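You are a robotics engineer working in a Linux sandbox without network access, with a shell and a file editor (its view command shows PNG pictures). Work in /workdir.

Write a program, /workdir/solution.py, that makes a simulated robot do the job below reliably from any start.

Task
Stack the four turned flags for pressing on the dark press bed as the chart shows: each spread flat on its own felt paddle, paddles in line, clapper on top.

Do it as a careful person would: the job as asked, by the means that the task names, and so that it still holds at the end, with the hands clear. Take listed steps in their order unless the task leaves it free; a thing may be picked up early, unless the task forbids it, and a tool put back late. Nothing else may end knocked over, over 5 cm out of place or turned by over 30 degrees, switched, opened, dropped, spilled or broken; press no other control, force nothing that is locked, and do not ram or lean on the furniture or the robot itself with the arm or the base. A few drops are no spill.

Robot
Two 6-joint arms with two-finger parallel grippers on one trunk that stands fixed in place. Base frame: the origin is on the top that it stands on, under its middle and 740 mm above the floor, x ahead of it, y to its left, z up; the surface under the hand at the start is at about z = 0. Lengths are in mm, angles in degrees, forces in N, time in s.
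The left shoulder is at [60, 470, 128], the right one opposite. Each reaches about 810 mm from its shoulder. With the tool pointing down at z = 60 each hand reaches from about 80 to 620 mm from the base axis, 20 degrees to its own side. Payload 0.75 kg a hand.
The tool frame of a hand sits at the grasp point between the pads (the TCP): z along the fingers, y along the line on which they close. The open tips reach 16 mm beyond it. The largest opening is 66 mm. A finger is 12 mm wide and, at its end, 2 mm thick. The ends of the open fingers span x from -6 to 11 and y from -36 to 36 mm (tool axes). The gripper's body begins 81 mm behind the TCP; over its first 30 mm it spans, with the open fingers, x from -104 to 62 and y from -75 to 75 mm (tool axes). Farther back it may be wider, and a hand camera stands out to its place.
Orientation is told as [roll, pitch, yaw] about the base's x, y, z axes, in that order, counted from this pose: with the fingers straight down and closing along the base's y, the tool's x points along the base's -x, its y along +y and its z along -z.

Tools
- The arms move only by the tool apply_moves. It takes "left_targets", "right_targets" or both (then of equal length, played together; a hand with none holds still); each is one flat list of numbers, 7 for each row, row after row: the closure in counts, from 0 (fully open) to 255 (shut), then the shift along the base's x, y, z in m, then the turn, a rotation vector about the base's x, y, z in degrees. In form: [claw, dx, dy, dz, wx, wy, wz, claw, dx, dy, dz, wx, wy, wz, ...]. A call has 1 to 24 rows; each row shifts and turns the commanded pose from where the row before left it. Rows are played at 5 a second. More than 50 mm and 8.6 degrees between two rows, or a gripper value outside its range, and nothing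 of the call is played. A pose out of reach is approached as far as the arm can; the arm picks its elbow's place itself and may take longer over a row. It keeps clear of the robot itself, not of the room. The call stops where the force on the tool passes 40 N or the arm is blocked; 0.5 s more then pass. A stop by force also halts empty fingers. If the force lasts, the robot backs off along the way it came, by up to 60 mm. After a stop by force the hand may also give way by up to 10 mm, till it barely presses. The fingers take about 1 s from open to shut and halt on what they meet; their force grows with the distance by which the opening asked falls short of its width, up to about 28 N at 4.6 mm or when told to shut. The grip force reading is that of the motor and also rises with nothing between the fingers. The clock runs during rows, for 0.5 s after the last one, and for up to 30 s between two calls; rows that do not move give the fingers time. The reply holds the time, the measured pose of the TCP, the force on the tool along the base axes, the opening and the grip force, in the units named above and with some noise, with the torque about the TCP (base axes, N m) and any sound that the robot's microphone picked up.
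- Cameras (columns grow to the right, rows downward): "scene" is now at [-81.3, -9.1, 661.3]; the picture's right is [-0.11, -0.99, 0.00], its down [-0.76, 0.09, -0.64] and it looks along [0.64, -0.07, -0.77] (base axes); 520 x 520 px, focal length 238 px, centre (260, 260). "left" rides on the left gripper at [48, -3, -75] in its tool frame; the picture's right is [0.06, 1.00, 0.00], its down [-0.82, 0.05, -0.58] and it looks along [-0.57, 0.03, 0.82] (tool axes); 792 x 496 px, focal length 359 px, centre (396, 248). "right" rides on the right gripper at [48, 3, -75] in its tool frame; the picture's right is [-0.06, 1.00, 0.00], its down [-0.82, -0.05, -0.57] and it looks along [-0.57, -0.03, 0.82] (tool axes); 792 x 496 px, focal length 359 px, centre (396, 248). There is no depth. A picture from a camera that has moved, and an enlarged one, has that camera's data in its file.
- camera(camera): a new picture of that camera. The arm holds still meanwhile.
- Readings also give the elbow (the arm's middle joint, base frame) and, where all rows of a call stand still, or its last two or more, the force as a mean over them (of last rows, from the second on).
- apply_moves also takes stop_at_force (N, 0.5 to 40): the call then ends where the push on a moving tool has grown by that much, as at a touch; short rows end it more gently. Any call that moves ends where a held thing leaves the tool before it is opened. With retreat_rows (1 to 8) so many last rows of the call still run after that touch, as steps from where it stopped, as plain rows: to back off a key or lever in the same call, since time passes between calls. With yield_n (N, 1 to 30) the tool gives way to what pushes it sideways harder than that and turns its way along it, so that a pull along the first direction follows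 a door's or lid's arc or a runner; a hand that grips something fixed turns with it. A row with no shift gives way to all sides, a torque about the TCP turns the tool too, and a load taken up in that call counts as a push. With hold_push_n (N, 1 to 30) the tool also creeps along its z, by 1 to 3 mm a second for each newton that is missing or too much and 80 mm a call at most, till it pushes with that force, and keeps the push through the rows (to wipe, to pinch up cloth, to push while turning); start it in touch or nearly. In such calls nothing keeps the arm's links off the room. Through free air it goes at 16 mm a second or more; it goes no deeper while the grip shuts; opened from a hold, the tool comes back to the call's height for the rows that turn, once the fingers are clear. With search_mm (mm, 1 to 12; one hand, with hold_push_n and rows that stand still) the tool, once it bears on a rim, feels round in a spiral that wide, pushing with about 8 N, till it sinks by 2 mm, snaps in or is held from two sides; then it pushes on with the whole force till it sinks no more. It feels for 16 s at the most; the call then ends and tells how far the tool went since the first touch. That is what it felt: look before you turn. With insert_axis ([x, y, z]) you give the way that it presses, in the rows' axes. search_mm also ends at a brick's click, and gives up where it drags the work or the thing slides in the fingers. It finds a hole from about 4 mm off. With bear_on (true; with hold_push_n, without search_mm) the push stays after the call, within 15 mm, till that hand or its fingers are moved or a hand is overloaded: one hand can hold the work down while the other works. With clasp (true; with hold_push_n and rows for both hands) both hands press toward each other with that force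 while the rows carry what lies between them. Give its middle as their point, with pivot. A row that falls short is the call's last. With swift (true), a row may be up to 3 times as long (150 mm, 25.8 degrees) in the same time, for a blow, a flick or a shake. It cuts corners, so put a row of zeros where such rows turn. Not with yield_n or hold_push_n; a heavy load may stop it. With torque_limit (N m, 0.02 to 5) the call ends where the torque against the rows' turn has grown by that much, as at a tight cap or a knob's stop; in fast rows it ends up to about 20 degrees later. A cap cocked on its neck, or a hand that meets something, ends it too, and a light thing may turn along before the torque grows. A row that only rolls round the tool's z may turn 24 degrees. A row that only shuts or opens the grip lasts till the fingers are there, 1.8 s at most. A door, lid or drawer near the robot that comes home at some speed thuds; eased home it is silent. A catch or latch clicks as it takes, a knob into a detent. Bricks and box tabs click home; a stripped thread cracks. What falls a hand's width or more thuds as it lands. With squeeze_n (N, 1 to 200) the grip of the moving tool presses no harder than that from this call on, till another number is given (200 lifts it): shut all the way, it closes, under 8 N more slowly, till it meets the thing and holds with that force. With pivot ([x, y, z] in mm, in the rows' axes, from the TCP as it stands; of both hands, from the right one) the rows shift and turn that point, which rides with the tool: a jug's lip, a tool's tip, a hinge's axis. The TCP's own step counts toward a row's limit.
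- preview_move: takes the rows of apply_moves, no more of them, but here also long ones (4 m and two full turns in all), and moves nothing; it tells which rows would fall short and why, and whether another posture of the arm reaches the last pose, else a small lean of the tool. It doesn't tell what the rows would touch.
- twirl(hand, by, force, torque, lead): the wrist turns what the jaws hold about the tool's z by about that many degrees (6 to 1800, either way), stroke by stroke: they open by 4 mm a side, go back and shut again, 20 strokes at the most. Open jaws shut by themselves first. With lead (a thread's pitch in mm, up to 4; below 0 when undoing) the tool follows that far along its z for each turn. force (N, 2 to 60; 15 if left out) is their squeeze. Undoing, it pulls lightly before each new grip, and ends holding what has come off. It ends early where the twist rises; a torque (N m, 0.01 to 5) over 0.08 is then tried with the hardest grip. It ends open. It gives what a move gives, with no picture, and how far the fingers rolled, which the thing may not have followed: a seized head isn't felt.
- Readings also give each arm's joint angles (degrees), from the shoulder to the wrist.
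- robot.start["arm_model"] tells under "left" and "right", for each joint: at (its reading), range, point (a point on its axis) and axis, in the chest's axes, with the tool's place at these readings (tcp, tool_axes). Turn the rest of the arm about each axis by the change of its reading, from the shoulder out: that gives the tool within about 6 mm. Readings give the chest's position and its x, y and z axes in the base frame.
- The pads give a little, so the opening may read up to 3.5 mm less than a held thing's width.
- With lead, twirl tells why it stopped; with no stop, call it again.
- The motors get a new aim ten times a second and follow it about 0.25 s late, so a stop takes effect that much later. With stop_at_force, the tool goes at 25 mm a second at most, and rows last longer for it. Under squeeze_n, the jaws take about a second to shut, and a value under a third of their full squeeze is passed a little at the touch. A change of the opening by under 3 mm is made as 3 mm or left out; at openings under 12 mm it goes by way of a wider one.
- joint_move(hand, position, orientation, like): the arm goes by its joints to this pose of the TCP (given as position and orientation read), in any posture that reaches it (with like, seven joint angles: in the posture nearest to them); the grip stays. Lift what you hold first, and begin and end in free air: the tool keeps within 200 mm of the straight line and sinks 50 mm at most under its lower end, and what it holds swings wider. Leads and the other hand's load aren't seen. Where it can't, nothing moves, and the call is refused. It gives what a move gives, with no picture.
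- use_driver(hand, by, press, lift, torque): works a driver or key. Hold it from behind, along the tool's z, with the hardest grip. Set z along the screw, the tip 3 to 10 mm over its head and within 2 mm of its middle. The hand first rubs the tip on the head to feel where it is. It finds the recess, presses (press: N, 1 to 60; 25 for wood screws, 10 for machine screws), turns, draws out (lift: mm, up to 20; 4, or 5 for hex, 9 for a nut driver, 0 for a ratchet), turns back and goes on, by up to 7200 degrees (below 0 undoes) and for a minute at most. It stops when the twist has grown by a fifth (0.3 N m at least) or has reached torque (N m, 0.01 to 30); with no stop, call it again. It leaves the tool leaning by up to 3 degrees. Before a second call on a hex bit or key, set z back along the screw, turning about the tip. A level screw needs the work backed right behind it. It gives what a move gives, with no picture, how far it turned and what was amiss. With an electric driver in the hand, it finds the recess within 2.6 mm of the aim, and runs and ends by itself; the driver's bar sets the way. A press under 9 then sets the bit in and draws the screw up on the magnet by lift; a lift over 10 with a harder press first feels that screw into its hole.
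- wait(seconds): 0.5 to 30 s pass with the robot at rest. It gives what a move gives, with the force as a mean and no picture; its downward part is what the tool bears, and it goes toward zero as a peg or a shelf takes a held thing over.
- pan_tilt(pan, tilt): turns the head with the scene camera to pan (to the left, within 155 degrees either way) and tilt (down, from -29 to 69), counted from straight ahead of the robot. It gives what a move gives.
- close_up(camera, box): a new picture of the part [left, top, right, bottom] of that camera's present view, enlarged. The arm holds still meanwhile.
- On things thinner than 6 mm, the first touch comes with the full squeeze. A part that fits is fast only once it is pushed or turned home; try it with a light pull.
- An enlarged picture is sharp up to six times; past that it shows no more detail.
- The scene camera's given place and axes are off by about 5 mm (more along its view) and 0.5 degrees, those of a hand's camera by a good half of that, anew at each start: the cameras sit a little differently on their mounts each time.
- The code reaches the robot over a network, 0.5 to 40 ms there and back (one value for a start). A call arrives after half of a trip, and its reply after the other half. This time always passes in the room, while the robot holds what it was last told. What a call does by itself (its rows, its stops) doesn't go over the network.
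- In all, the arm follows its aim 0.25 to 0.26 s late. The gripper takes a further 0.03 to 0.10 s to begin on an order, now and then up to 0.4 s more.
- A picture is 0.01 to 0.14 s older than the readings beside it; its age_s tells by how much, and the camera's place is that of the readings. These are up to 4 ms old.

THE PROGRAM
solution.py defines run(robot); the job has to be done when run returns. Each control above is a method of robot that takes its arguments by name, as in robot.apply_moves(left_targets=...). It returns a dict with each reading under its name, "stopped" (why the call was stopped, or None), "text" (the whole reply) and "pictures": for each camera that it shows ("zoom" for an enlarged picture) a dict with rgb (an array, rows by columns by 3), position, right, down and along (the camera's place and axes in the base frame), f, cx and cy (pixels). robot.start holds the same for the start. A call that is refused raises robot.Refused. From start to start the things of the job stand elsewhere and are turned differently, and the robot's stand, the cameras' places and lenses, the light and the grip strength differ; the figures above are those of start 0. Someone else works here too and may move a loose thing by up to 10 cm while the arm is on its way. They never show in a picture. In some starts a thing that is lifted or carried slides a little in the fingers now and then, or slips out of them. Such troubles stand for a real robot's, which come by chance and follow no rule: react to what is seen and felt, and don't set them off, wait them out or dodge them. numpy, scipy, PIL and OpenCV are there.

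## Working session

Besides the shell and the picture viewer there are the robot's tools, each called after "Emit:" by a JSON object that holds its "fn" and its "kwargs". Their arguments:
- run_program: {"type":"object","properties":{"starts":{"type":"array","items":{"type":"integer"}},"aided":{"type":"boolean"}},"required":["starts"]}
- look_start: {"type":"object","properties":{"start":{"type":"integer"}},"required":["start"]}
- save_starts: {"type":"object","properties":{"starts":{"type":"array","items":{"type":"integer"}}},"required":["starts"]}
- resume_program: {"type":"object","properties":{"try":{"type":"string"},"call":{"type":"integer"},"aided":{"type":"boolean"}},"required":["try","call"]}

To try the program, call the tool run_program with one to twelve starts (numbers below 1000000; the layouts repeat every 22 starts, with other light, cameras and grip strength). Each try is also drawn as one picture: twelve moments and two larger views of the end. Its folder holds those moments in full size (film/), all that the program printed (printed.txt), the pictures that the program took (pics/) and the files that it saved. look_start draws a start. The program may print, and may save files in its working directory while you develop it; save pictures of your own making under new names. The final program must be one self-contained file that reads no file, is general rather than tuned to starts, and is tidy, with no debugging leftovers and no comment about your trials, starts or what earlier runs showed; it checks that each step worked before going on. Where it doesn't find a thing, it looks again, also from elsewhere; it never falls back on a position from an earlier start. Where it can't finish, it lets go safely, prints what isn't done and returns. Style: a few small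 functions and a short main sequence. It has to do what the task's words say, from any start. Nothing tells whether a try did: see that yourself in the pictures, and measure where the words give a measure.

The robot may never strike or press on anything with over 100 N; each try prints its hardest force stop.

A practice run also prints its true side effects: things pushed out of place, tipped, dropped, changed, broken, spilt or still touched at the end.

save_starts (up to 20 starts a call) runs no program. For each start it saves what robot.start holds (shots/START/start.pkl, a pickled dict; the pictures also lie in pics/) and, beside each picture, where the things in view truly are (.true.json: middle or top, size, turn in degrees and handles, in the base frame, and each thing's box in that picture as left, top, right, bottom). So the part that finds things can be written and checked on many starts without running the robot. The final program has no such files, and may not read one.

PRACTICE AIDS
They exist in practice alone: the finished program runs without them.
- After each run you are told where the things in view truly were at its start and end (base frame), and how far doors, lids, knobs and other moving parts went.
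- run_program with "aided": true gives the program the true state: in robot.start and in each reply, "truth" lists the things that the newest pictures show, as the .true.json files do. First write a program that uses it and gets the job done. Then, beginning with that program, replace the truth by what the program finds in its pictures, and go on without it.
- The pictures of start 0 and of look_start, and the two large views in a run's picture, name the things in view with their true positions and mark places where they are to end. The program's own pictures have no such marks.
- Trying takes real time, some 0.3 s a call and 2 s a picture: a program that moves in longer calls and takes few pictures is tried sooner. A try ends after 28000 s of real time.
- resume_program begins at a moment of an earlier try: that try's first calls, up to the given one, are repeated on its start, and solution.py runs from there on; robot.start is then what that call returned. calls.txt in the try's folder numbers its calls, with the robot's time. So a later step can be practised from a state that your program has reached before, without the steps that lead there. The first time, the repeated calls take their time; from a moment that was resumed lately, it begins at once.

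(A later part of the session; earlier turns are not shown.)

View /workdir/runs/002_start1/pics/000_scene.png

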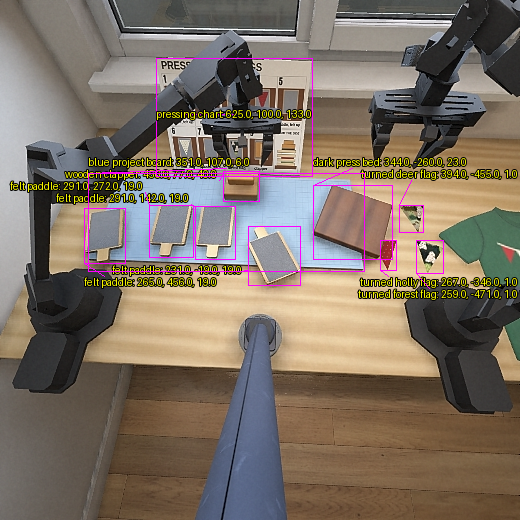

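View /workdir/runs/002_start1/pics/000_left.png

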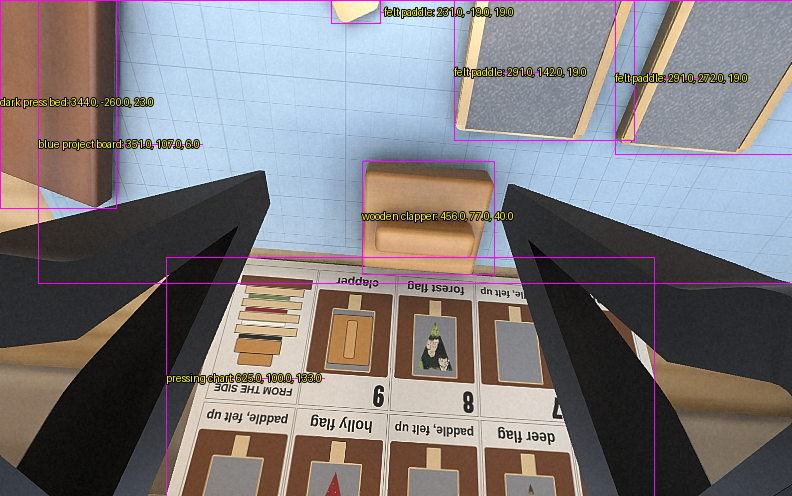

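View /workdir/runs/002_start1/pics/000_right.png

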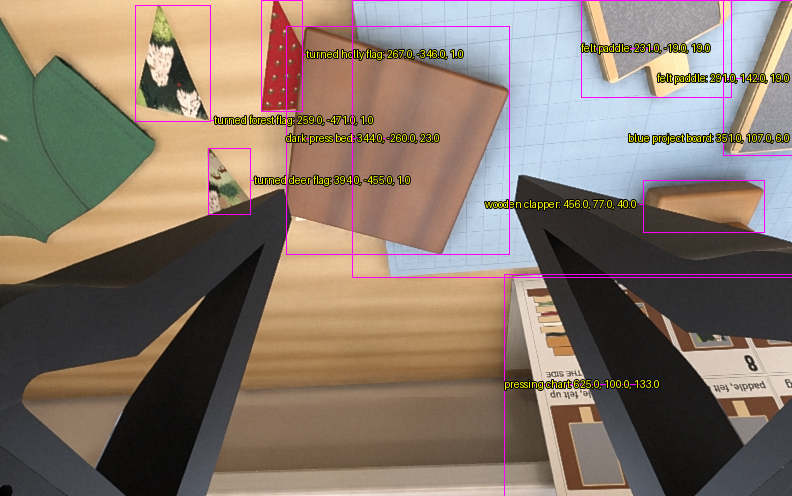

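```bash
cd /workdir; mkdir -p tmp; cat > tmp/mont.py <<'E'
import pickle, json, numpy as np, cv2
ims=[]
for i in range(20):
    s=pickle.load(open(f'shots/{i}/start.pkl','rb'))
    im=s['pictures']['scene']['rgb'].copy()
    cv2.putText(im,str(i),(5,25),0,1,(255,255,0),2)
    ims.append(im)
    print('---',i,s['left_position'],s['right_position'],s['head pan, tilt'],s['pictures']['scene']['position'],s['pictures']['scene']['f'], s['chest position'])
    seen={}
    for c in ['scene','left','right']:
        for t in json.load(open(f'shots/{i}/pics/000_{c}.true.json'))['things']:
            seen[(t['name'],tuple(t['centre']))]=t
    for t in seen.values():
        if 'flag' in t['name']: print('  ',t['name'],t['centre'],t['own_corners'][:3],t['top_z'],t['lies_open'])
        else: print('  ',t['name'],t['centre'],t['size'],t['yaw'],t['tilt'],t['foot_top_z'])
for k in range(0,20,6):
    g=ims[k:k+6]
    while len(g)<6: g.append(np.zeros_like(ims[0]))
    m=np.vstack([np.hstack(g[:3]),np.hstack(g[3:])])
    cv2.imwrite(f'tmp/m{k//6}.png',m[...,::-1])
E
python3 tmp/mont.py
```

```text
--- 0 [396.7, 469.6, 269.5] [353.5, -471.4, 274.2] [-6.6, 50.0] [-81.3  -9.1 661.3] 238.2 [-0.0, 0.1, 128.1]
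   felt paddle [277.0, -47.0, 19.0] [100.0, 171.0, 13.0] -91.0 0 [12.0, 25.0]
   felt paddle [278.0, 83.0, 19.0] [100.0, 171.0, 13.0] -91.0 0 [12.0, 25.0]
   felt paddle [280.0, 213.0, 19.0] [100.0, 171.0, 13.0] -91.0 0 [12.0, 25.0]
   felt paddle [266.0, 360.0, 19.0] [100.0, 171.0, 13.0] -91.0 0 [12.0, 25.0]
   turned deer flag [394.0, -505.0, 1.0] [[420.0, -543.0, 1.0], [420.0, -467.0, 1.0], [320.0, -505.0, 1.0]] 2.0 1.0
   turned holly flag [267.0, -396.0, 1.0] [[291.0, -435.0, 1.0], [295.0, -360.0, 1.0], [194.0, -393.0, 0.0]] 3.0 1.0
   turned star flag [395.0, -394.0, 1.0] [[422.0, -432.0, 1.0], [421.0, -356.0, 1.0], [322.0, -394.0, 0.0]] 3.0 1.0
   turned forest flag [259.0, -521.0, 1.0] [[272.0, -564.0, 1.0], [296.0, -493.0, 1.0], [189.0, -499.0, 0.0]] 3.0 1.0
   wooden clapper [429.0, -49.0, 40.0] [94.0, 104.0, 56.0] -172.0 0 [12.0, 68.0]
   dark press bed [319.0, -324.0, 22.0] [190.0, 190.0, 24.0] 22.0 3 [4.0, 40.0]
--- 1 [351.3, 49.7, 229.9] [270.9, -228.0, 310.8] [2.0, 64.7] [-97.4   2.1 643.1] 252.3 [0.1, 0.0, 128.1]
   felt paddle [231.0, -19.0, 19.0] [100.0, 171.0, 13.0] 116.0 0 [12.0, 25.0]
   felt paddle [291.0, 142.0, 19.0] [100.0, 171.0, 13.0] -90.0 0 [12.0, 25.0]
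   felt paddle [291.0, 272.0, 19.0] [100.0, 171.0, 13.0] -90.0 0 [12.0, 25.0]
   felt paddle [265.0, 456.0, 19.0] [100.0, 171.0, 13.0] -76.0 0 [12.0, 25.0]
   turned deer flag [394.0, -455.0, 1.0] [[420.0, -493.0, 1.0], [420.0, -417.0, 1.0], [320.0, -455.0, 1.0]] 2.0 1.0
   turned holly flag [267.0, -346.0, 1.0] [[291.0, -385.0, 1.0], [294.0, -310.0, 1.0], [193.0, -343.0, 0.0]] 3.0 1.0
   turned forest flag [259.0, -471.0, 1.0] [[272.0, -514.0, 1.0], [296.0, -443.0, 1.0], [189.0, -449.0, 0.0]] 3.0 1.0
   wooden clapper [456.0, 77.0, 40.0] [94.0, 104.0, 56.0] 0.0 0 [12.0, 68.0]
   dark press bed [344.0, -260.0, 23.0] [190.0, 190.0, 24.0] 159.0 2 [6.0, 40.0]
   blue project board [351.0, 107.0, 6.0] [760.0, 320.0, 12.0] -90.0 0 [0.0, 12.0]
   pressing chart [625.0, 100.0, 133.0] [420.0, 193.0, 265.0] -90.0 0 [0.0, 265.0]
--- 2 [290.4, 1.2, 229.2] [325.7, -396.6, 260.8] [-6.7, 63.3] [-96.   -7.6 644.7] 204.0 [0.0, -0.0, 128.0]
   felt paddle [210.0, -53.0, 19.0] [100.0, 171.0, 13.0] 84.0 0 [12.0, 25.0]
   felt paddle [281.0, 72.0, 19.0] [100.0, 171.0, 13.0] -91.0 0 [12.0, 25.0]
   felt paddle [258.0, 206.0, 19.0] [100.0, 171.0, 13.0] -77.0 0 [12.0, 25.0]
   felt paddle [218.0, 374.0, 19.0] [100.0, 171.0, 13.0] -81.0 0 [12.0, 25.0]
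   turned deer flag [394.0, -505.0, 1.0] [[420.0, -543.0, 1.0], [420.0, -467.0, 1.0], [320.0, -505.0, 1.0]] 2.0 1.0
   turned holly flag [267.0, -396.0, 1.0] [[291.0, -435.0, 1.0], [294.0, -360.0, 1.0], [193.0, -393.0, 0.0]] 3.0 1.0
   turned star flag [395.0, -394.0, 1.0] [[422.0, -432.0, 1.0], [420.0, -356.0, 1.0], [322.0, -394.0, 0.0]] 3.0 1.0
   turned forest flag [259.0, -521.0, 1.0] [[272.0, -565.0, 1.0], [295.0, -493.0, 1.0], [189.0, -500.0, 0.0]] 3.0 1.0
   wooden clapper [445.0, 3.0, 40.0] [94.0, 104.0, 56.0] -1.0 0 [12.0, 68.0]
   dark press bed [326.0, -260.0, 24.0] [190.0, 190.0, 24.0] 49.0 0 [12.0, 36.0]
   blue project board [341.0, 35.0, 6.0] [760.0, 320.0, 12.0] -91.0 0 [0.0, 12.0]
   pressing chart [625.0, 47.0, 133.0] [420.0, 193.0, 265.0] -91.0 0 [0.0, 265.0]
--- 3 [290.6, 4.8, 230.6] [353.8, -425.2, 294.5] [-1.9, 52.3] [-83.1  -2.6 658.3] 207.5 [0.0, -0.0, 128.0]
   felt paddle [286.0, -41.0, 19.0] [100.0, 171.0, 13.0] -91.0 0 [12.0, 25.0]
   felt paddle [287.0, 89.0, 19.0] [100.0, 171.0, 13.0] -91.0 0 [12.0, 25.0]
   felt paddle [228.0, 219.0, 19.0] [100.0, 171.0, 13.0] 83.0 0 [12.0, 25.0]
   felt paddle [247.0, 400.0, 19.0] [100.0, 171.0, 13.0] 5.0 0 [12.0, 25.0]
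   turned deer flag [394.0, -505.0, 1.0] [[420.0, -543.0, 1.0], [420.0, -467.0, 1.0], [320.0, -505.0, 1.0]] 2.0 1.0
   turned holly flag [267.0, -396.0, 1.0] [[291.0, -435.0, 1.0], [294.0, -360.0, 1.0], [194.0, -393.0, 0.0]] 3.0 1.0
   turned star flag [395.0, -394.0, 1.0] [[422.0, -432.0, 1.0], [421.0, -356.0, 1.0], [322.0, -394.0, 0.0]] 3.0 1.0
   turned forest flag [259.0, -521.0, 1.0] [[272.0, -564.0, 1.0], [296.0, -493.0, 1.0], [189.0, -499.0, 0.0]] 3.0 1.0
   wooden clapper [451.0, 117.0, 40.0] [94.0, 104.0, 56.0] 83.0 0 [12.0, 68.0]
   dark press bed [315.0, -247.0, 24.0] [190.0, 190.0, 24.0] 14.0 0 [12.0, 36.0]
   blue project board [347.0, 53.0, 6.0] [760.0, 320.0, 12.0] -91.0 0 [0.0, 12.0]
   pressing chart [625.0, 50.0, 133.0] [420.0, 193.0, 265.0] -90.0 0 [0.0, 265.0]
--- 4 [396.7, 471.0, 261.2] [369.2, -420.5, 265.6] [-0.8, 57.6] [-88.7  -1.  651.4] 200.6 [0.0, -0.1, 128.0]
   felt paddle [221.0, -75.0, 19.0] [100.0, 171.0, 13.0] 87.0 0 [12.0, 25.0]
   felt paddle [291.0, 72.0, 19.0] [100.0, 171.0, 13.0] -90.0 0 [12.0, 25.0]
   felt paddle [291.0, 202.0, 19.0] [100.0, 171.0, 13.0] -90.0 0 [12.0, 25.0]
   felt paddle [291.0, 427.0, 17.0] [100.0, 171.0, 13.0] -69.0 8 [0.0, 35.0]
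   turned deer flag [394.0, -505.0, 1.0] [[420.0, -543.0, 1.0], [420.0, -467.0, 1.0], [320.0, -505.0, 1.0]] 2.0 1.0
   turned holly flag [267.0, -396.0, 1.0] [[291.0, -435.0, 1.0], [294.0, -360.0, 1.0], [193.0, -393.0, 0.0]] 3.0 1.0
   turned star flag [395.0, -394.0, 1.0] [[422.0, -432.0, 1.0], [420.0, -356.0, 1.0], [322.0, -394.0, 0.0]] 3.0 1.0
   turned forest flag [259.0, -521.0, 1.0] [[272.0, -565.0, 1.0], [295.0, -493.0, 1.0], [189.0, -500.0, 0.0]] 3.0 1.0
   wooden clapper [398.0, -98.0, 40.0] [94.0, 104.0, 56.0] 16.0 0 [12.0, 68.0]
   dark press bed [393.0, -294.0, 24.0] [190.0, 190.0, 24.0] 107.0 0 [12.0, 36.0]
--- 5 [396.6, 469.7, 261.5] [373.2, -386.2, 266.1] [-8.0, 64.7] [-98.1  -8.7 643.1] 213.6 [0.1, 0.1, 127.9]
   felt paddle [283.0, -87.0, 19.0] [100.0, 171.0, 13.0] -111.0 0 [12.0, 25.0]
   felt paddle [286.0, 65.0, 19.0] [100.0, 171.0, 13.0] -90.0 0 [12.0, 25.0]
   felt paddle [287.0, 195.0, 19.0] [100.0, 171.0, 13.0] -90.0 0 [12.0, 25.0]
   felt paddle [287.0, 325.0, 19.0] [100.0, 171.0, 13.0] -90.0 0 [12.0, 25.0]
   turned deer flag [394.0, -505.0, 1.0] [[420.0, -543.0, 1.0], [420.0, -467.0, 1.0], [320.0, -505.0, 1.0]] 2.0 1.0
   turned holly flag [267.0, -396.0, 1.0] [[291.0, -435.0, 1.0], [294.0, -360.0, 1.0], [193.0, -393.0, 0.0]] 3.0 1.0
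   turned star flag [395.0, -394.0, 1.0] [[422.0, -432.0, 1.0], [420.0, -356.0, 1.0], [322.0, -394.0, 0.0]] 3.0 1.0
   turned forest flag [259.0, -521.0, 1.0] [[272.0, -565.0, 1.0], [295.0, -493.0, 1.0], [189.0, -500.0, 0.0]] 3.0 1.0
   wooden clapper [451.0, 56.0, 40.0] [94.0, 104.0, 56.0] -101.0 0 [12.0, 68.0]
   dark press bed [311.0, -313.0, 23.0] [190.0, 190.0, 24.0] -87.0 1 [9.0, 37.0]
--- 6 [290.4, 1.5, 230.7] [291.5, -402.9, 356.1] [-2.7, 49.6] [-80.5  -3.8 662. ] 195.6 [-0.1, -0.1, 128.0]
   felt paddle [276.0, -53.0, 19.0] [100.0, 171.0, 13.0] -90.0 0 [12.0, 25.0]
   felt paddle [277.0, 77.0, 19.0] [100.0, 171.0, 13.0] -90.0 0 [12.0, 25.0]
   felt paddle [251.0, 212.0, 19.0] [100.0, 171.0, 13.0] -99.0 0 [12.0, 25.0]
   felt paddle [283.0, 382.0, 19.0] [100.0, 171.0, 13.0] -10.0 0 [12.0, 25.0]
   turned deer flag [394.0, -505.0, 1.0] [[420.0, -543.0, 1.0], [420.0, -467.0, 1.0], [320.0, -505.0, 1.0]] 2.0 1.0
   turned holly flag [267.0, -396.0, 1.0] [[291.0, -435.0, 1.0], [294.0, -360.0, 1.0], [194.0, -393.0, 0.0]] 3.0 1.0
   turned star flag [395.0, -394.0, 1.0] [[422.0, -432.0, 1.0], [421.0, -356.0, 1.0], [322.0, -394.0, 0.0]] 3.0 1.0
   turned forest flag [259.0, -521.0, 1.0] [[272.0, -564.0, 1.0], [296.0, -493.0, 1.0], [189.0, -499.0, 0.0]] 3.0 1.0
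   wooden clapper [441.0, 12.0, 40.0] [94.0, 104.0, 56.0] 0.0 0 [12.0, 68.0]
   dark press bed [321.0, -282.0, 24.0] [190.0, 190.0, 24.0] 159.0 0 [12.0, 36.0]
   blue project board [337.0, 42.0, 6.0] [760.0, 320.0, 12.0] -90.0 0 [0.0, 12.0]
   pressing chart [624.0, 35.0, 133.0] [420.0, 193.0, 265.0] -91.0 0 [0.0, 265.0]
--- 7 [396.5, 470.9, 262.6] [314.4, -357.9, 267.8] [-3.5, 62.9] [-95.2  -4.  645.1] 220.7 [-0.1, 0.1, 127.9]
   felt paddle [232.0, -32.0, 19.0] [100.0, 171.0, 13.0] 89.0 0 [12.0, 25.0]
   felt paddle [277.0, 102.0, 19.0] [100.0, 171.0, 13.0] -89.0 0 [12.0, 25.0]
   felt paddle [206.0, 231.0, 19.0] [100.0, 171.0, 13.0] 95.0 0 [12.0, 25.0]
   felt paddle [266.0, 418.0, 19.0] [100.0, 171.0, 13.0] 96.0 0 [12.0, 25.0]
   turned deer flag [394.0, -505.0, 1.0] [[420.0, -543.0, 1.0], [420.0, -467.0, 1.0], [320.0, -505.0, 1.0]] 2.0 1.0
   turned holly flag [267.0, -396.0, 1.0] [[291.0, -435.0, 1.0], [294.0, -360.0, 1.0], [194.0, -393.0, 0.0]] 3.0 1.0
   turned star flag [395.0, -394.0, 1.0] [[422.0, -432.0, 1.0], [421.0, -356.0, 1.0], [322.0, -394.0, 0.0]] 3.0 1.0
   turned forest flag [259.0, -521.0, 1.0] [[272.0, -564.0, 1.0], [296.0, -493.0, 1.0], [189.0, -499.0, 0.0]] 3.0 1.0
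   wooden clapper [440.0, 118.0, 40.0] [94.0, 104.0, 56.0] 22.0 0 [12.0, 68.0]
   dark press bed [378.0, -262.0, 24.0] [190.0, 190.0, 24.0] -162.0 0 [12.0, 36.0]
--- 8 [289.5, 20.4, 230.3] [373.6, -362.9, 269.0] [0.3, 53.4] [-8.310e+01  4.000e-01  6.555e+02] 207.5 [-0.0, -0.2, 128.0]
   felt paddle [283.0, -28.0, 19.0] [100.0, 171.0, 13.0] -91.0 0 [12.0, 25.0]
   felt paddle [285.0, 102.0, 19.0] [100.0, 171.0, 13.0] -91.0 0 [12.0, 25.0]
   felt paddle [285.0, 256.0, 19.0] [100.0, 171.0, 13.0] 100.0 0 [12.0, 25.0]
   felt paddle [217.0, 442.0, 19.0] [100.0, 171.0, 13.0] 166.0 0 [12.0, 25.0]
   turned deer flag [394.0, -505.0, 1.0] [[420.0, -543.0, 1.0], [420.0, -467.0, 1.0], [320.0, -505.0, 1.0]] 2.0 1.0
   turned holly flag [267.0, -396.0, 1.0] [[291.0, -435.0, 1.0], [294.0, -360.0, 1.0], [193.0, -393.0, 0.0]] 3.0 1.0
   turned star flag [395.0, -394.0, 1.0] [[422.0, -432.0, 1.0], [420.0, -356.0, 1.0], [322.0, -394.0, 0.0]] 3.0 1.0
   turned forest flag [259.0, -521.0, 1.0] [[272.0, -565.0, 1.0], [295.0, -493.0, 1.0], [189.0, -500.0, 0.0]] 3.0 1.0
   wooden clapper [449.0, 34.0, 40.0] [94.0, 104.0, 56.0] -1.0 0 [12.0, 68.0]
   dark press bed [325.0, -221.0, 24.0] [190.0, 190.0, 24.0] -11.0 0 [12.0, 36.0]
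   blue project board [345.0, 66.0, 6.0] [760.0, 320.0, 12.0] -91.0 0 [0.0, 12.0]
   pressing chart [625.0, 50.0, 133.0] [420.0, 193.0, 265.0] -90.0 0 [0.0, 265.0]
--- 9 [395.7, 470.6, 204.8] [336.6, -421.4, 340.5] [-1.7, 58.5] [-89.9  -2.1 650.3] 247.6 [0.0, -0.2, 128.1]
   felt paddle [288.0, -34.0, 19.0] [100.0, 171.0, 13.0] -90.0 0 [12.0, 25.0]
   felt paddle [287.0, 96.0, 19.0] [100.0, 171.0, 13.0] -90.0 0 [12.0, 25.0]
   felt paddle [286.0, 226.0, 19.0] [100.0, 171.0, 13.0] -90.0 0 [12.0, 25.0]
   felt paddle [277.0, 405.0, 19.0] [100.0, 171.0, 13.0] -150.0 0 [12.0, 25.0]
   turned deer flag [394.0, -505.0, 1.0] [[420.0, -543.0, 1.0], [420.0, -467.0, 1.0], [320.0, -505.0, 1.0]] 2.0 1.0
   turned holly flag [267.0, -396.0, 1.0] [[291.0, -435.0, 1.0], [294.0, -360.0, 1.0], [193.0, -393.0, 0.0]] 3.0 1.0
   turned star flag [395.0, -394.0, 1.0] [[422.0, -432.0, 1.0], [420.0, -356.0, 1.0], [322.0, -394.0, 0.0]] 3.0 1.0
   turned forest flag [259.0, -521.0, 1.0] [[272.0, -565.0, 1.0], [295.0, -493.0, 1.0], [189.0, -500.0, 0.0]] 3.0 1.0
   wooden clapper [452.0, 32.0, 40.0] [94.0, 104.0, 56.0] 0.0 0 [12.0, 68.0]
   dark press bed [321.0, -222.0, 24.0] [190.0, 190.0, 24.0] 11.0 0 [12.0, 36.0]
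--- 10 [351.9, 44.7, 230.2] [320.6, -322.8, 254.1] [-3.6, 57.0] [-88.2  -4.5 652.2] 233.3 [-0.0, 0.1, 128.0]
   felt paddle [284.0, -30.0, 19.0] [100.0, 171.0, 13.0] -90.0 0 [12.0, 25.0]
   felt paddle [285.0, 100.0, 19.0] [100.0, 171.0, 13.0] -90.0 0 [12.0, 25.0]
   felt paddle [286.0, 230.0, 19.0] [100.0, 171.0, 13.0] -90.0 0 [12.0, 25.0]
   felt paddle [308.0, 439.0, 19.0] [100.0, 171.0, 13.0] 73.0 0 [12.0, 25.0]
   turned deer flag [394.0, -505.0, 1.0] [[420.0, -543.0, 1.0], [420.0, -467.0, 1.0], [320.0, -505.0, 1.0]] 2.0 1.0
   turned holly flag [267.0, -396.0, 1.0] [[291.0, -435.0, 1.0], [294.0, -360.0, 1.0], [193.0, -393.0, 0.0]] 3.0 1.0
   turned star flag [395.0, -394.0, 1.0] [[422.0, -432.0, 1.0], [420.0, -356.0, 1.0], [322.0, -394.0, 0.0]] 3.0 1.0
   turned forest flag [259.0, -521.0, 1.0] [[272.0, -565.0, 1.0], [295.0, -493.0, 1.0], [189.0, -500.0, 0.0]] 3.0 1.0
   wooden clapper [442.0, 153.0, 40.0] [94.0, 104.0, 56.0] 171.0 0 [12.0, 68.0]
   dark press bed [357.0, -235.0, 24.0] [190.0, 190.0, 24.0] -106.0 0 [12.0, 36.0]
   blue project board [345.0, 64.0, 6.0] [760.0, 320.0, 12.0] -90.0 0 [0.0, 12.0]
   pressing chart [624.0, 53.0, 133.0] [420.0, 193.0, 265.0] -91.0 0 [0.0, 265.0]
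--- 11 [352.2, 44.4, 230.2] [295.3, -296.8, 354.6] [-5.8, 59.7] [-91.5  -6.9 648.9] 225.3 [-0.1, -0.1, 128.0]
   felt paddle [282.0, -35.0, 19.0] [100.0, 171.0, 13.0] -90.0 0 [12.0, 25.0]
   felt paddle [281.0, 95.0, 19.0] [100.0, 171.0, 13.0] -90.0 0 [12.0, 25.0]
   felt paddle [280.0, 225.0, 19.0] [100.0, 171.0, 13.0] -90.0 0 [12.0, 25.0]
   felt paddle [266.0, 403.0, 19.0] [100.0, 171.0, 13.0] 99.0 0 [12.0, 25.0]
   turned deer flag [394.0, -505.0, 1.0] [[420.0, -543.0, 1.0], [420.0, -467.0, 1.0], [320.0, -505.0, 1.0]] 2.0 1.0
   turned holly flag [267.0, -396.0, 1.0] [[291.0, -435.0, 1.0], [294.0, -360.0, 1.0], [193.0, -393.0, 0.0]] 3.0 1.0
   turned star flag [395.0, -394.0, 1.0] [[422.0, -432.0, 1.0], [420.0, -356.0, 1.0], [322.0, -394.0, 0.0]] 3.0 1.0
   turned forest flag [259.0, -521.0, 1.0] [[272.0, -565.0, 1.0], [295.0, -493.0, 1.0], [189.0, -500.0, 0.0]] 3.0 1.0
   wooden clapper [444.0, 132.0, 40.0] [94.0, 104.0, 56.0] -2.0 0 [12.0, 68.0]
   dark press bed [319.0, -247.0, 24.0] [190.0, 190.0, 24.0] -101.0 0 [12.0, 36.0]
   blue project board [341.0, 60.0, 6.0] [760.0, 320.0, 12.0] -90.0 0 [0.0, 12.0]
   pressing chart [625.0, 95.0, 133.0] [420.0, 193.0, 265.0] -92.0 0 [0.0, 265.0]
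--- 12 [395.4, 470.3, 204.5] [304.5, -287.5, 317.8] [-5.0, 63.9] [-96.7  -5.6 643.9] 205.9 [-0.0, 0.0, 128.0]
   felt paddle [278.0, -59.0, 19.0] [100.0, 171.0, 13.0] -89.0 0 [12.0, 25.0]
   felt paddle [275.0, 71.0, 19.0] [100.0, 171.0, 13.0] -89.0 0 [12.0, 25.0]
   felt paddle [273.0, 201.0, 19.0] [100.0, 171.0, 13.0] -89.0 0 [12.0, 25.0]
   felt paddle [245.0, 357.0, 19.0] [100.0, 171.0, 13.0] -55.0 0 [12.0, 25.0]
   turned deer flag [394.0, -505.0, 1.0] [[420.0, -543.0, 1.0], [420.0, -467.0, 1.0], [320.0, -505.0, 1.0]] 2.0 1.0
   turned holly flag [267.0, -396.0, 1.0] [[291.0, -435.0, 1.0], [294.0, -360.0, 1.0], [194.0, -393.0, 0.0]] 3.0 1.0
   turned star flag [395.0, -394.0, 1.0] [[422.0, -432.0, 1.0], [421.0, -356.0, 1.0], [322.0, -394.0, 0.0]] 3.0 1.0
   turned forest flag [259.0, -521.0, 1.0] [[272.0, -564.0, 1.0], [296.0, -493.0, 1.0], [189.0, -499.0, 0.0]] 3.0 1.0
   wooden clapper [433.0, 92.0, 40.0] [94.0, 104.0, 56.0] 85.0 0 [12.0, 68.0]
   dark press bed [312.0, -238.0, 24.0] [190.0, 190.0, 24.0] -89.0 0 [12.0, 36.0]
   blue project board [336.0, 38.0, 6.0] [760.0, 320.0, 12.0] -89.0 0 [0.0, 12.0]
--- 13 [395.9, 470.8, 204.9] [328.6, -360.6, 324.6] [-2.1, 49.5] [-80.4  -3.  662. ] 216.8 [-0.2, -0.1, 128.0]
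   felt paddle [290.0, -62.0, 19.0] [100.0, 171.0, 13.0] -90.0 0 [12.0, 25.0]
   felt paddle [291.0, 68.0, 19.0] [100.0, 171.0, 13.0] -90.0 0 [12.0, 25.0]
   felt paddle [321.0, 221.0, 19.0] [100.0, 171.0, 13.0] 94.0 0 [12.0, 25.0]
   felt paddle [251.0, 384.0, 19.0] [100.0, 171.0, 13.0] -108.0 0 [12.0, 25.0]
   turned deer flag [394.0, -505.0, 1.0] [[420.0, -543.0, 1.0], [420.0, -467.0, 1.0], [320.0, -505.0, 1.0]] 2.0 1.0
   turned holly flag [267.0, -396.0, 1.0] [[291.0, -435.0, 1.0], [294.0, -360.0, 1.0], [194.0, -393.0, 0.0]] 3.0 1.0
   turned star flag [395.0, -394.0, 1.0] [[422.0, -432.0, 1.0], [421.0, -356.0, 1.0], [322.0, -394.0, 0.0]] 3.0 1.0
   turned forest flag [259.0, -521.0, 1.0] [[272.0, -564.0, 1.0], [296.0, -493.0, 1.0], [189.0, -499.0, 0.0]] 3.0 1.0
   wooden clapper [452.0, 55.0, 40.0] [94.0, 104.0, 56.0] -161.0 0 [12.0, 68.0]
   dark press bed [364.0, -302.0, 23.0] [190.0, 190.0, 24.0] 177.0 1 [9.0, 37.0]
--- 14 [289.5, 20.5, 230.4] [310.4, -280.2, 292.5] [-3.5, 60.5] [-92.3  -4.2 647.9] 257.2 [0.1, 0.1, 128.0]
   felt paddle [290.0, -45.0, 19.0] [100.0, 171.0, 13.0] -90.0 0 [12.0, 25.0]
   felt paddle [169.0, 95.0, 16.0] [100.0, 171.0, 13.0] -93.0 6 [0.0, 33.0]
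   felt paddle [290.0, 215.0, 19.0] [100.0, 171.0, 13.0] -90.0 0 [12.0, 25.0]
   felt paddle [276.0, 395.0, 19.0] [100.0, 171.0, 13.0] -113.0 0 [12.0, 25.0]
   turned deer flag [394.0, -505.0, 1.0] [[420.0, -543.0, 1.0], [420.0, -467.0, 1.0], [320.0, -505.0, 1.0]] 2.0 1.0
   turned holly flag [267.0, -396.0, 1.0] [[291.0, -435.0, 1.0], [294.0, -360.0, 1.0], [194.0, -393.0, 0.0]] 3.0 1.0
   turned star flag [395.0, -394.0, 1.0] [[422.0, -432.0, 1.0], [421.0, -356.0, 1.0], [322.0, -394.0, 0.0]] 3.0 1.0
   turned forest flag [259.0, -521.0, 1.0] [[272.0, -564.0, 1.0], [296.0, -493.0, 1.0], [189.0, -499.0, 0.0]] 3.0 1.0
   wooden clapper [426.0, 77.0, 40.0] [94.0, 104.0, 56.0] -104.0 0 [12.0, 68.0]
   dark press bed [312.0, -229.0, 24.0] [190.0, 190.0, 24.0] 20.0 0 [12.0, 36.0]
   blue project board [350.0, 50.0, 6.0] [760.0, 320.0, 12.0] -90.0 0 [0.0, 12.0]
   pressing chart [625.0, 50.0, 133.0] [420.0, 193.0, 265.0] -90.0 0 [0.0, 265.0]
--- 15 [396.3, 469.8, 254.9] [299.4, -396.5, 260.7] [-5.1, 63.7] [-96.3  -5.7 644.3] 248.3 [-0.0, 0.1, 128.0]
   felt paddle [236.0, -48.0, 19.0] [100.0, 171.0, 13.0] -87.0 0 [12.0, 25.0]
   felt paddle [271.0, 86.0, 19.0] [100.0, 171.0, 13.0] -92.0 0 [12.0, 25.0]
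   felt paddle [276.0, 216.0, 19.0] [100.0, 171.0, 13.0] -92.0 0 [12.0, 25.0]
   felt paddle [293.0, 376.0, 19.0] [100.0, 171.0, 13.0] 39.0 0 [12.0, 25.0]
   turned deer flag [394.0, -505.0, 1.0] [[420.0, -543.0, 1.0], [420.0, -467.0, 1.0], [320.0, -505.0, 1.0]] 2.0 1.0
   turned holly flag [267.0, -396.0, 1.0] [[291.0, -435.0, 1.0], [294.0, -360.0, 1.0], [193.0, -393.0, 0.0]] 3.0 1.0
   turned star flag [395.0, -394.0, 1.0] [[422.0, -432.0, 1.0], [420.0, -356.0, 1.0], [322.0, -394.0, 0.0]] 3.0 1.0
   turned forest flag [259.0, -521.0, 1.0] [[272.0, -565.0, 1.0], [295.0, -493.0, 1.0], [189.0, -500.0, 0.0]] 3.0 1.0
   wooden clapper [434.0, 15.0, 40.0] [94.0, 104.0, 56.0] -2.0 0 [12.0, 68.0]
   dark press bed [311.0, -268.0, 24.0] [190.0, 190.0, 24.0] -69.0 0 [12.0, 36.0]
--- 16 [396.5, 470.2, 285.0] [276.9, -407.2, 290.2] [-2.6, 50.5] [-81.2  -3.7 660.7] 202.6 [-0.2, -0.3, 128.0]
   felt paddle [283.0, -41.0, 19.0] [100.0, 171.0, 13.0] -90.0 0 [12.0, 25.0]
   felt paddle [283.0, 89.0, 19.0] [100.0, 171.0, 13.0] -90.0 0 [12.0, 25.0]
   felt paddle [282.0, 219.0, 19.0] [100.0, 171.0, 13.0] -90.0 0 [12.0, 25.0]
   felt paddle [294.0, 429.0, 19.0] [100.0, 171.0, 13.0] -5.0 8 [0.0, 39.0]
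   turned deer flag [394.0, -505.0, 1.0] [[420.0, -543.0, 1.0], [420.0, -467.0, 1.0], [320.0, -505.0, 1.0]] 2.0 1.0
   turned holly flag [267.0, -396.0, 1.0] [[291.0, -435.0, 1.0], [294.0, -360.0, 1.0], [194.0, -393.0, 0.0]] 3.0 1.0
   turned star flag [395.0, -394.0, 1.0] [[422.0, -432.0, 1.0], [421.0, -356.0, 1.0], [322.0, -394.0, 0.0]] 3.0 1.0
   turned forest flag [259.0, -521.0, 1.0] [[272.0, -564.0, 1.0], [296.0, -493.0, 1.0], [189.0, -499.0, 0.0]] 3.0 1.0
   wooden clapper [446.0, -97.0, 40.0] [94.0, 104.0, 56.0] 104.0 0 [12.0, 68.0]
   dark press bed [372.0, -296.0, 23.0] [190.0, 190.0, 24.0] 104.0 1 [8.0, 38.0]
--- 17 [396.5, 470.8, 308.4] [308.4, -282.9, 311.9] [-1.2, 49.2] [-80.   -1.8 662.5] 245.7 [-0.0, -0.1, 128.1]
   felt paddle [255.0, 9.0, 19.0] [100.0, 171.0, 13.0] -94.0 0 [12.0, 25.0]
   felt paddle [264.0, 139.0, 19.0] [100.0, 171.0, 13.0] -94.0 0 [12.0, 25.0]
   felt paddle [272.0, 268.0, 19.0] [100.0, 171.0, 13.0] -94.0 0 [12.0, 25.0]
   felt paddle [282.0, 449.0, 19.0] [100.0, 171.0, 13.0] 153.0 0 [12.0, 25.0]
   turned deer flag [394.0, -505.0, 1.0] [[420.0, -543.0, 1.0], [420.0, -467.0, 1.0], [320.0, -505.0, 1.0]] 2.0 1.0
   turned holly flag [267.0, -396.0, 1.0] [[291.0, -435.0, 1.0], [294.0, -360.0, 1.0], [194.0, -393.0, 0.0]] 3.0 1.0
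   turned star flag [395.0, -394.0, 1.0] [[422.0, -432.0, 1.0], [421.0, -356.0, 1.0], [322.0, -394.0, 0.0]] 3.0 1.0
   turned forest flag [259.0, -521.0, 1.0] [[272.0, -564.0, 1.0], [296.0, -493.0, 1.0], [189.0, -499.0, 0.0]] 3.0 1.0
   wooden clapper [424.0, 62.0, 40.0] [94.0, 104.0, 56.0] -4.0 0 [12.0, 68.0]
   dark press bed [334.0, -222.0, 24.0] [190.0, 190.0, 24.0] -166.0 0 [12.0, 36.0]
--- 18 [395.2, 469.6, 204.4] [354.9, -460.4, 323.4] [-7.9, 59.0] [-90.2  -9.7 648.4] 261.9 [0.1, 0.1, 128.2]
   felt paddle [273.0, -59.0, 19.0] [100.0, 171.0, 13.0] -88.0 0 [12.0, 25.0]
   felt paddle [198.0, 92.0, 19.0] [100.0, 171.0, 13.0] -91.0 0 [12.0, 25.0]
   felt paddle [266.0, 201.0, 19.0] [100.0, 171.0, 13.0] -88.0 0 [12.0, 25.0]
   felt paddle [262.0, 331.0, 19.0] [100.0, 171.0, 13.0] -88.0 0 [12.0, 25.0]
   turned deer flag [394.0, -505.0, 1.0] [[420.0, -543.0, 1.0], [420.0, -467.0, 1.0], [320.0, -505.0, 1.0]] 2.0 1.0
   turned holly flag [267.0, -396.0, 1.0] [[291.0, -435.0, 1.0], [294.0, -360.0, 1.0], [194.0, -393.0, 0.0]] 3.0 1.0
   turned star flag [395.0, -394.0, 1.0] [[422.0, -432.0, 1.0], [421.0, -356.0, 1.0], [322.0, -394.0, 0.0]] 3.0 1.0
   turned forest flag [259.0, -521.0, 1.0] [[272.0, -564.0, 1.0], [296.0, -493.0, 1.0], [189.0, -499.0, 0.0]] 3.0 1.0
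   wooden clapper [436.0, 11.0, 40.0] [94.0, 104.0, 56.0] 2.0 0 [12.0, 68.0]
   dark press bed [322.0, -312.0, 23.0] [190.0, 190.0, 24.0] -103.0 2 [8.0, 38.0]
   pressing chart [619.0, 114.0, 133.0] [420.0, 193.0, 265.0] -88.0 0 [0.0, 265.0]
--- 19 [286.7, 48.9, 265.9] [401.2, -303.6, 253.6] [5.5, 64.5] [-97.4   6.  643.4] 259.4 [0.0, 0.2, 128.1]
   felt paddle [279.0, 7.0, 19.0] [100.0, 171.0, 13.0] -90.0 0 [12.0, 25.0]
   felt paddle [179.0, 137.0, 19.0] [100.0, 171.0, 13.0] -94.0 0 [12.0, 25.0]
   felt paddle [279.0, 267.0, 19.0] [100.0, 171.0, 13.0] -90.0 0 [12.0, 25.0]
   felt paddle [237.0, 490.0, 19.0] [100.0, 171.0, 13.0] -159.0 0 [12.0, 25.0]
   turned deer flag [394.0, -455.0, 1.0] [[420.0, -493.0, 1.0], [420.0, -417.0, 1.0], [320.0, -455.0, 1.0]] 2.0 1.0
   turned holly flag [267.0, -346.0, 1.0] [[291.0, -385.0, 1.0], [294.0, -310.0, 1.0], [193.0, -343.0, 0.0]] 3.0 1.0
   turned star flag [395.0, -344.0, 1.0] [[422.0, -382.0, 1.0], [420.0, -306.0, 1.0], [322.0, -344.0, 0.0]] 3.0 1.0
   turned forest flag [259.0, -471.0, 1.0] [[272.0, -515.0, 1.0], [295.0, -443.0, 1.0], [189.0, -450.0, 0.0]] 3.0 1.0
   wooden clapper [444.0, 72.0, 40.0] [94.0, 104.0, 56.0] 0.0 0 [12.0, 68.0]
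   dark press bed [339.0, -229.0, 24.0] [190.0, 190.0, 24.0] -150.0 0 [12.0, 36.0]
   blue project board [339.0, 102.0, 6.0] [760.0, 320.0, 12.0] -90.0 0 [0.0, 12.0]
   pressing chart [619.0, 136.0, 133.0] [420.0, 193.0, 265.0] -90.0 0 [0.0, 265.0]
```

View /workdir/tmp/m0.png

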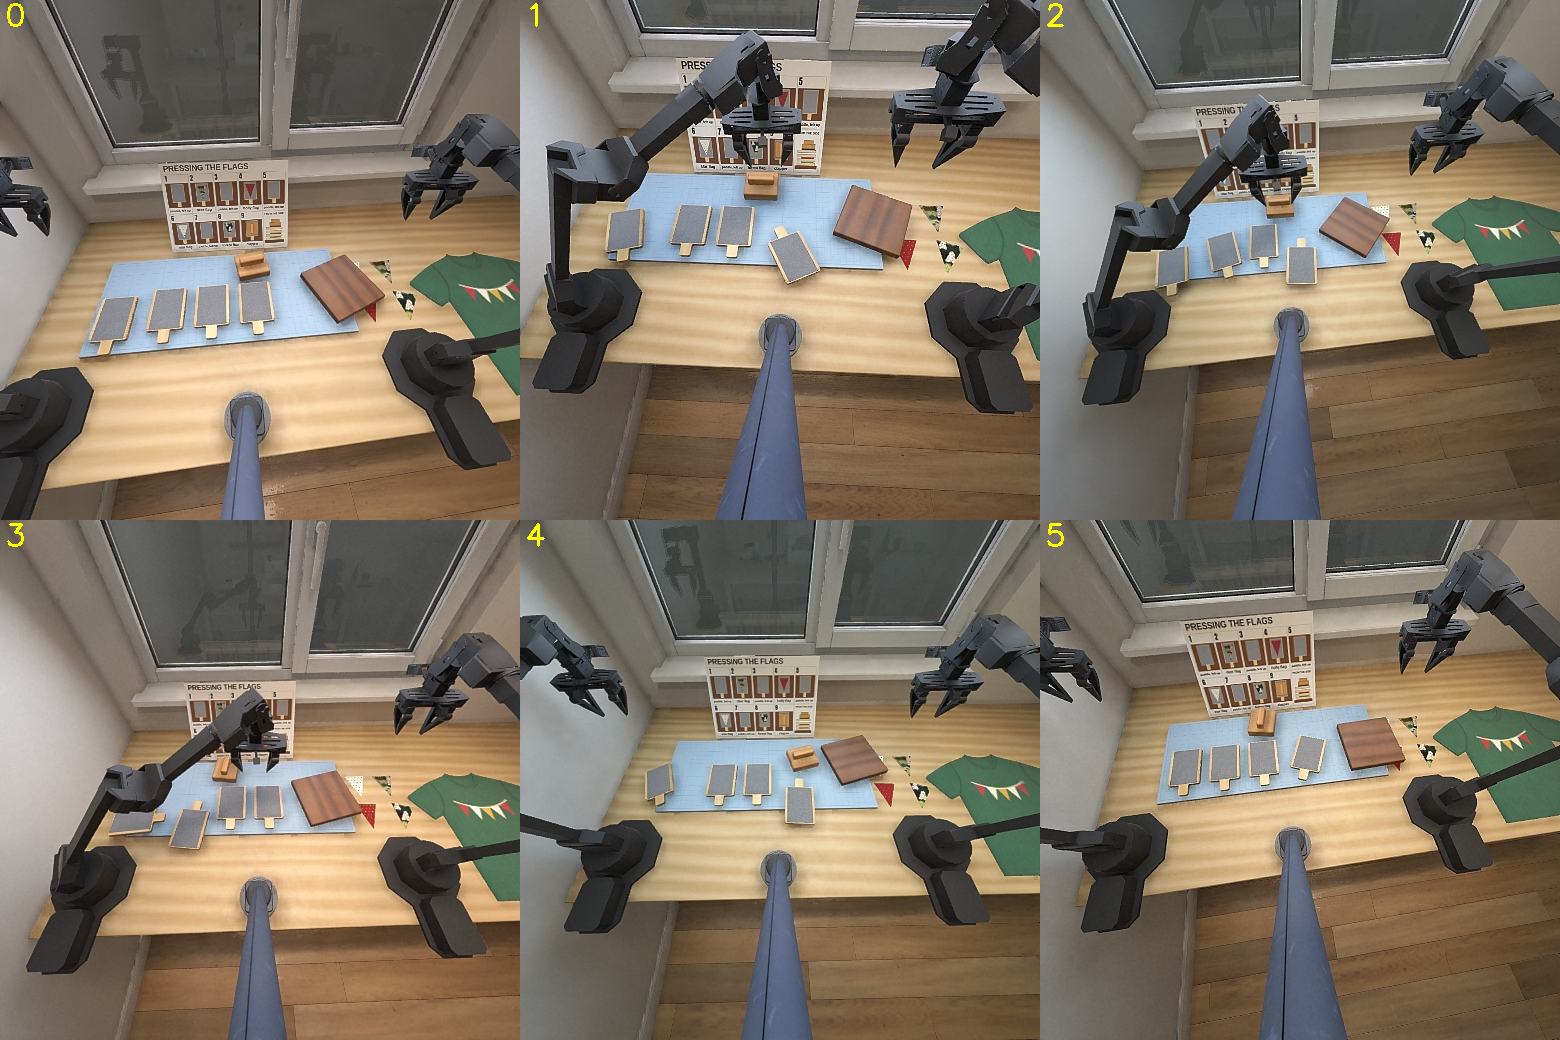

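View /workdir/tmp/m1.png

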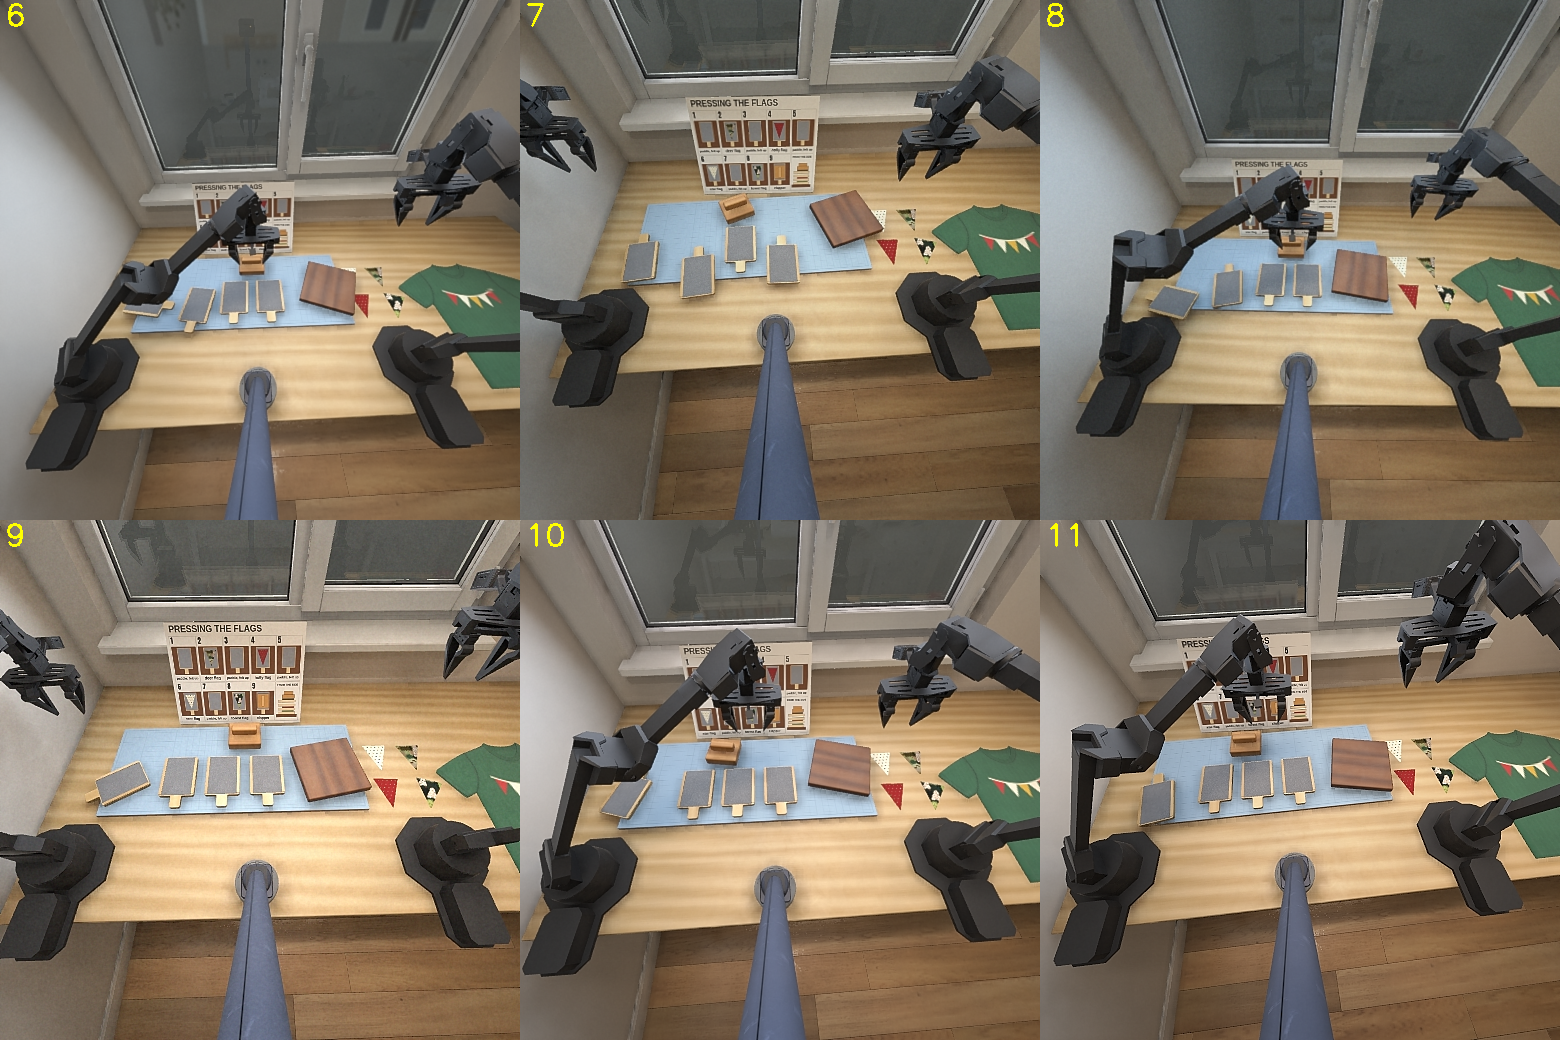

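View /workdir/tmp/m2.png

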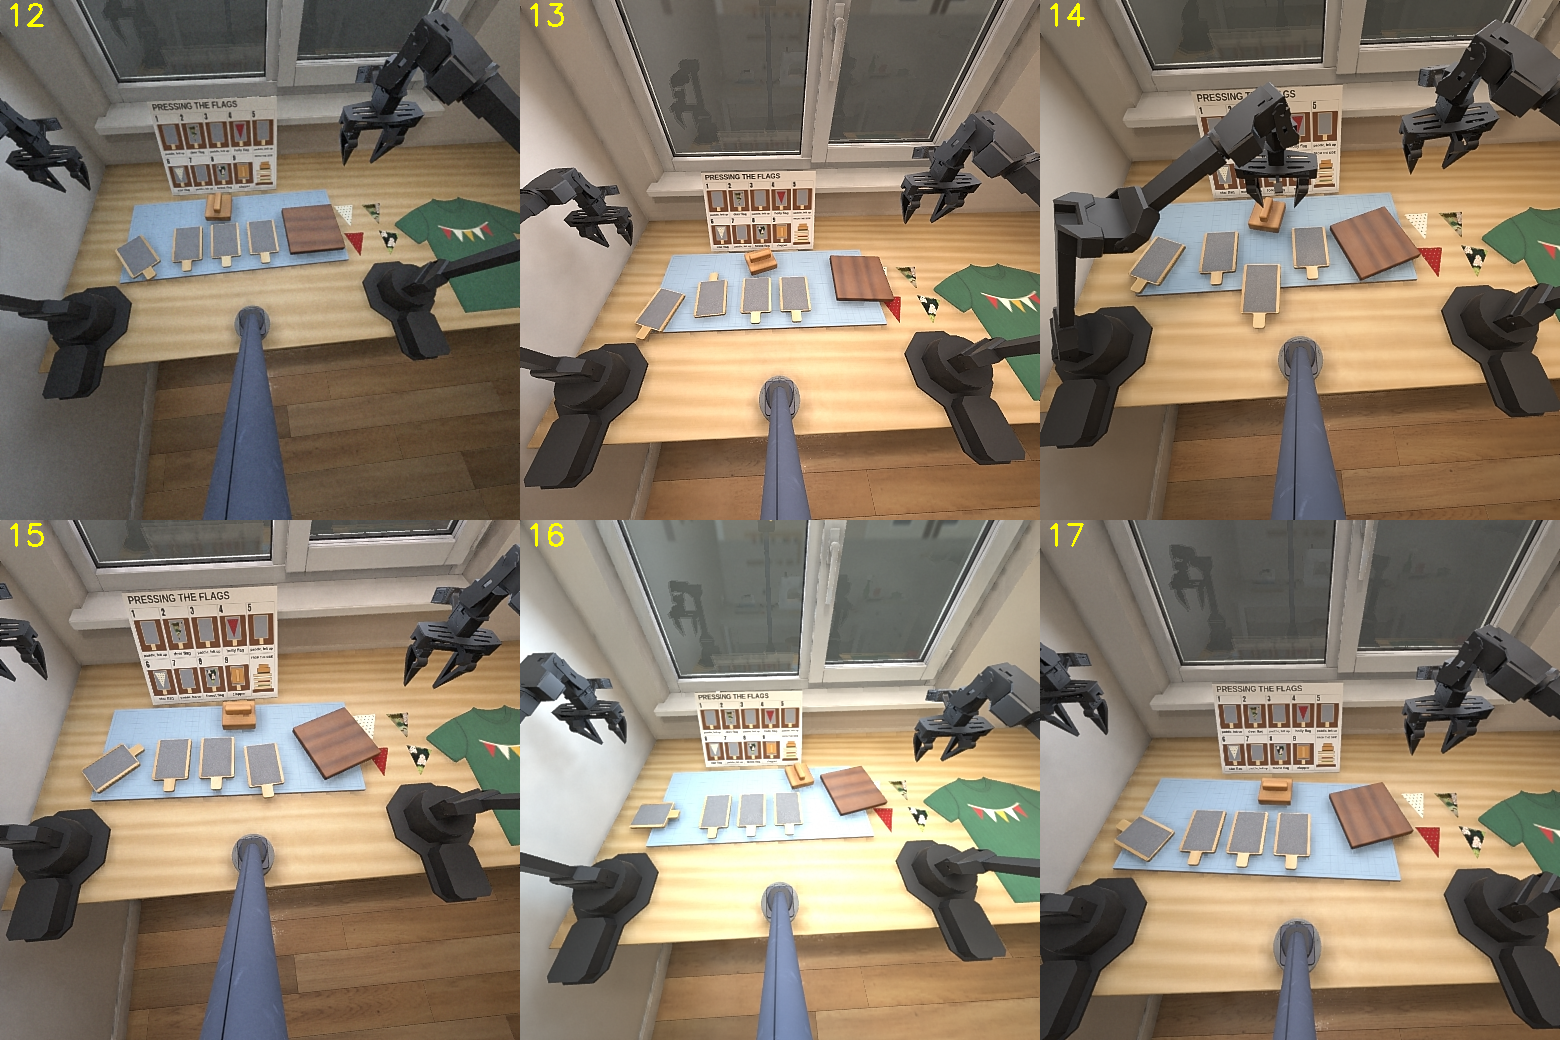

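```bash
cd /workdir; cat > solution.py <<'E'
import numpy as np
def run(robot):
    print([a for a in dir(robot) if not a.startswith('_')])
    r=robot.close_up(camera='scene',box=[160,150,295,260]); print(r['text'], {k:v for k,v in r['pictures']['zoom'].items() if k!='rgb'}, r['pictures']['zoom']['rgb'].shape)
    r=robot.close_up(camera='scene',box=[180,240,290,350])
    r=robot.close_up(camera='scene',box=[290,230,430,340])
    r=robot.close_up(camera='right',box=[300,0,560,200])
    r=robot.pan_tilt(pan=0,tilt=36); print(r['text'], r.get('pictures',{}).keys())
    r=robot.close_up(camera='scene',box=[200,215,320,325])
    print(r.get('truth'))
E
```

```text
(no output)
```

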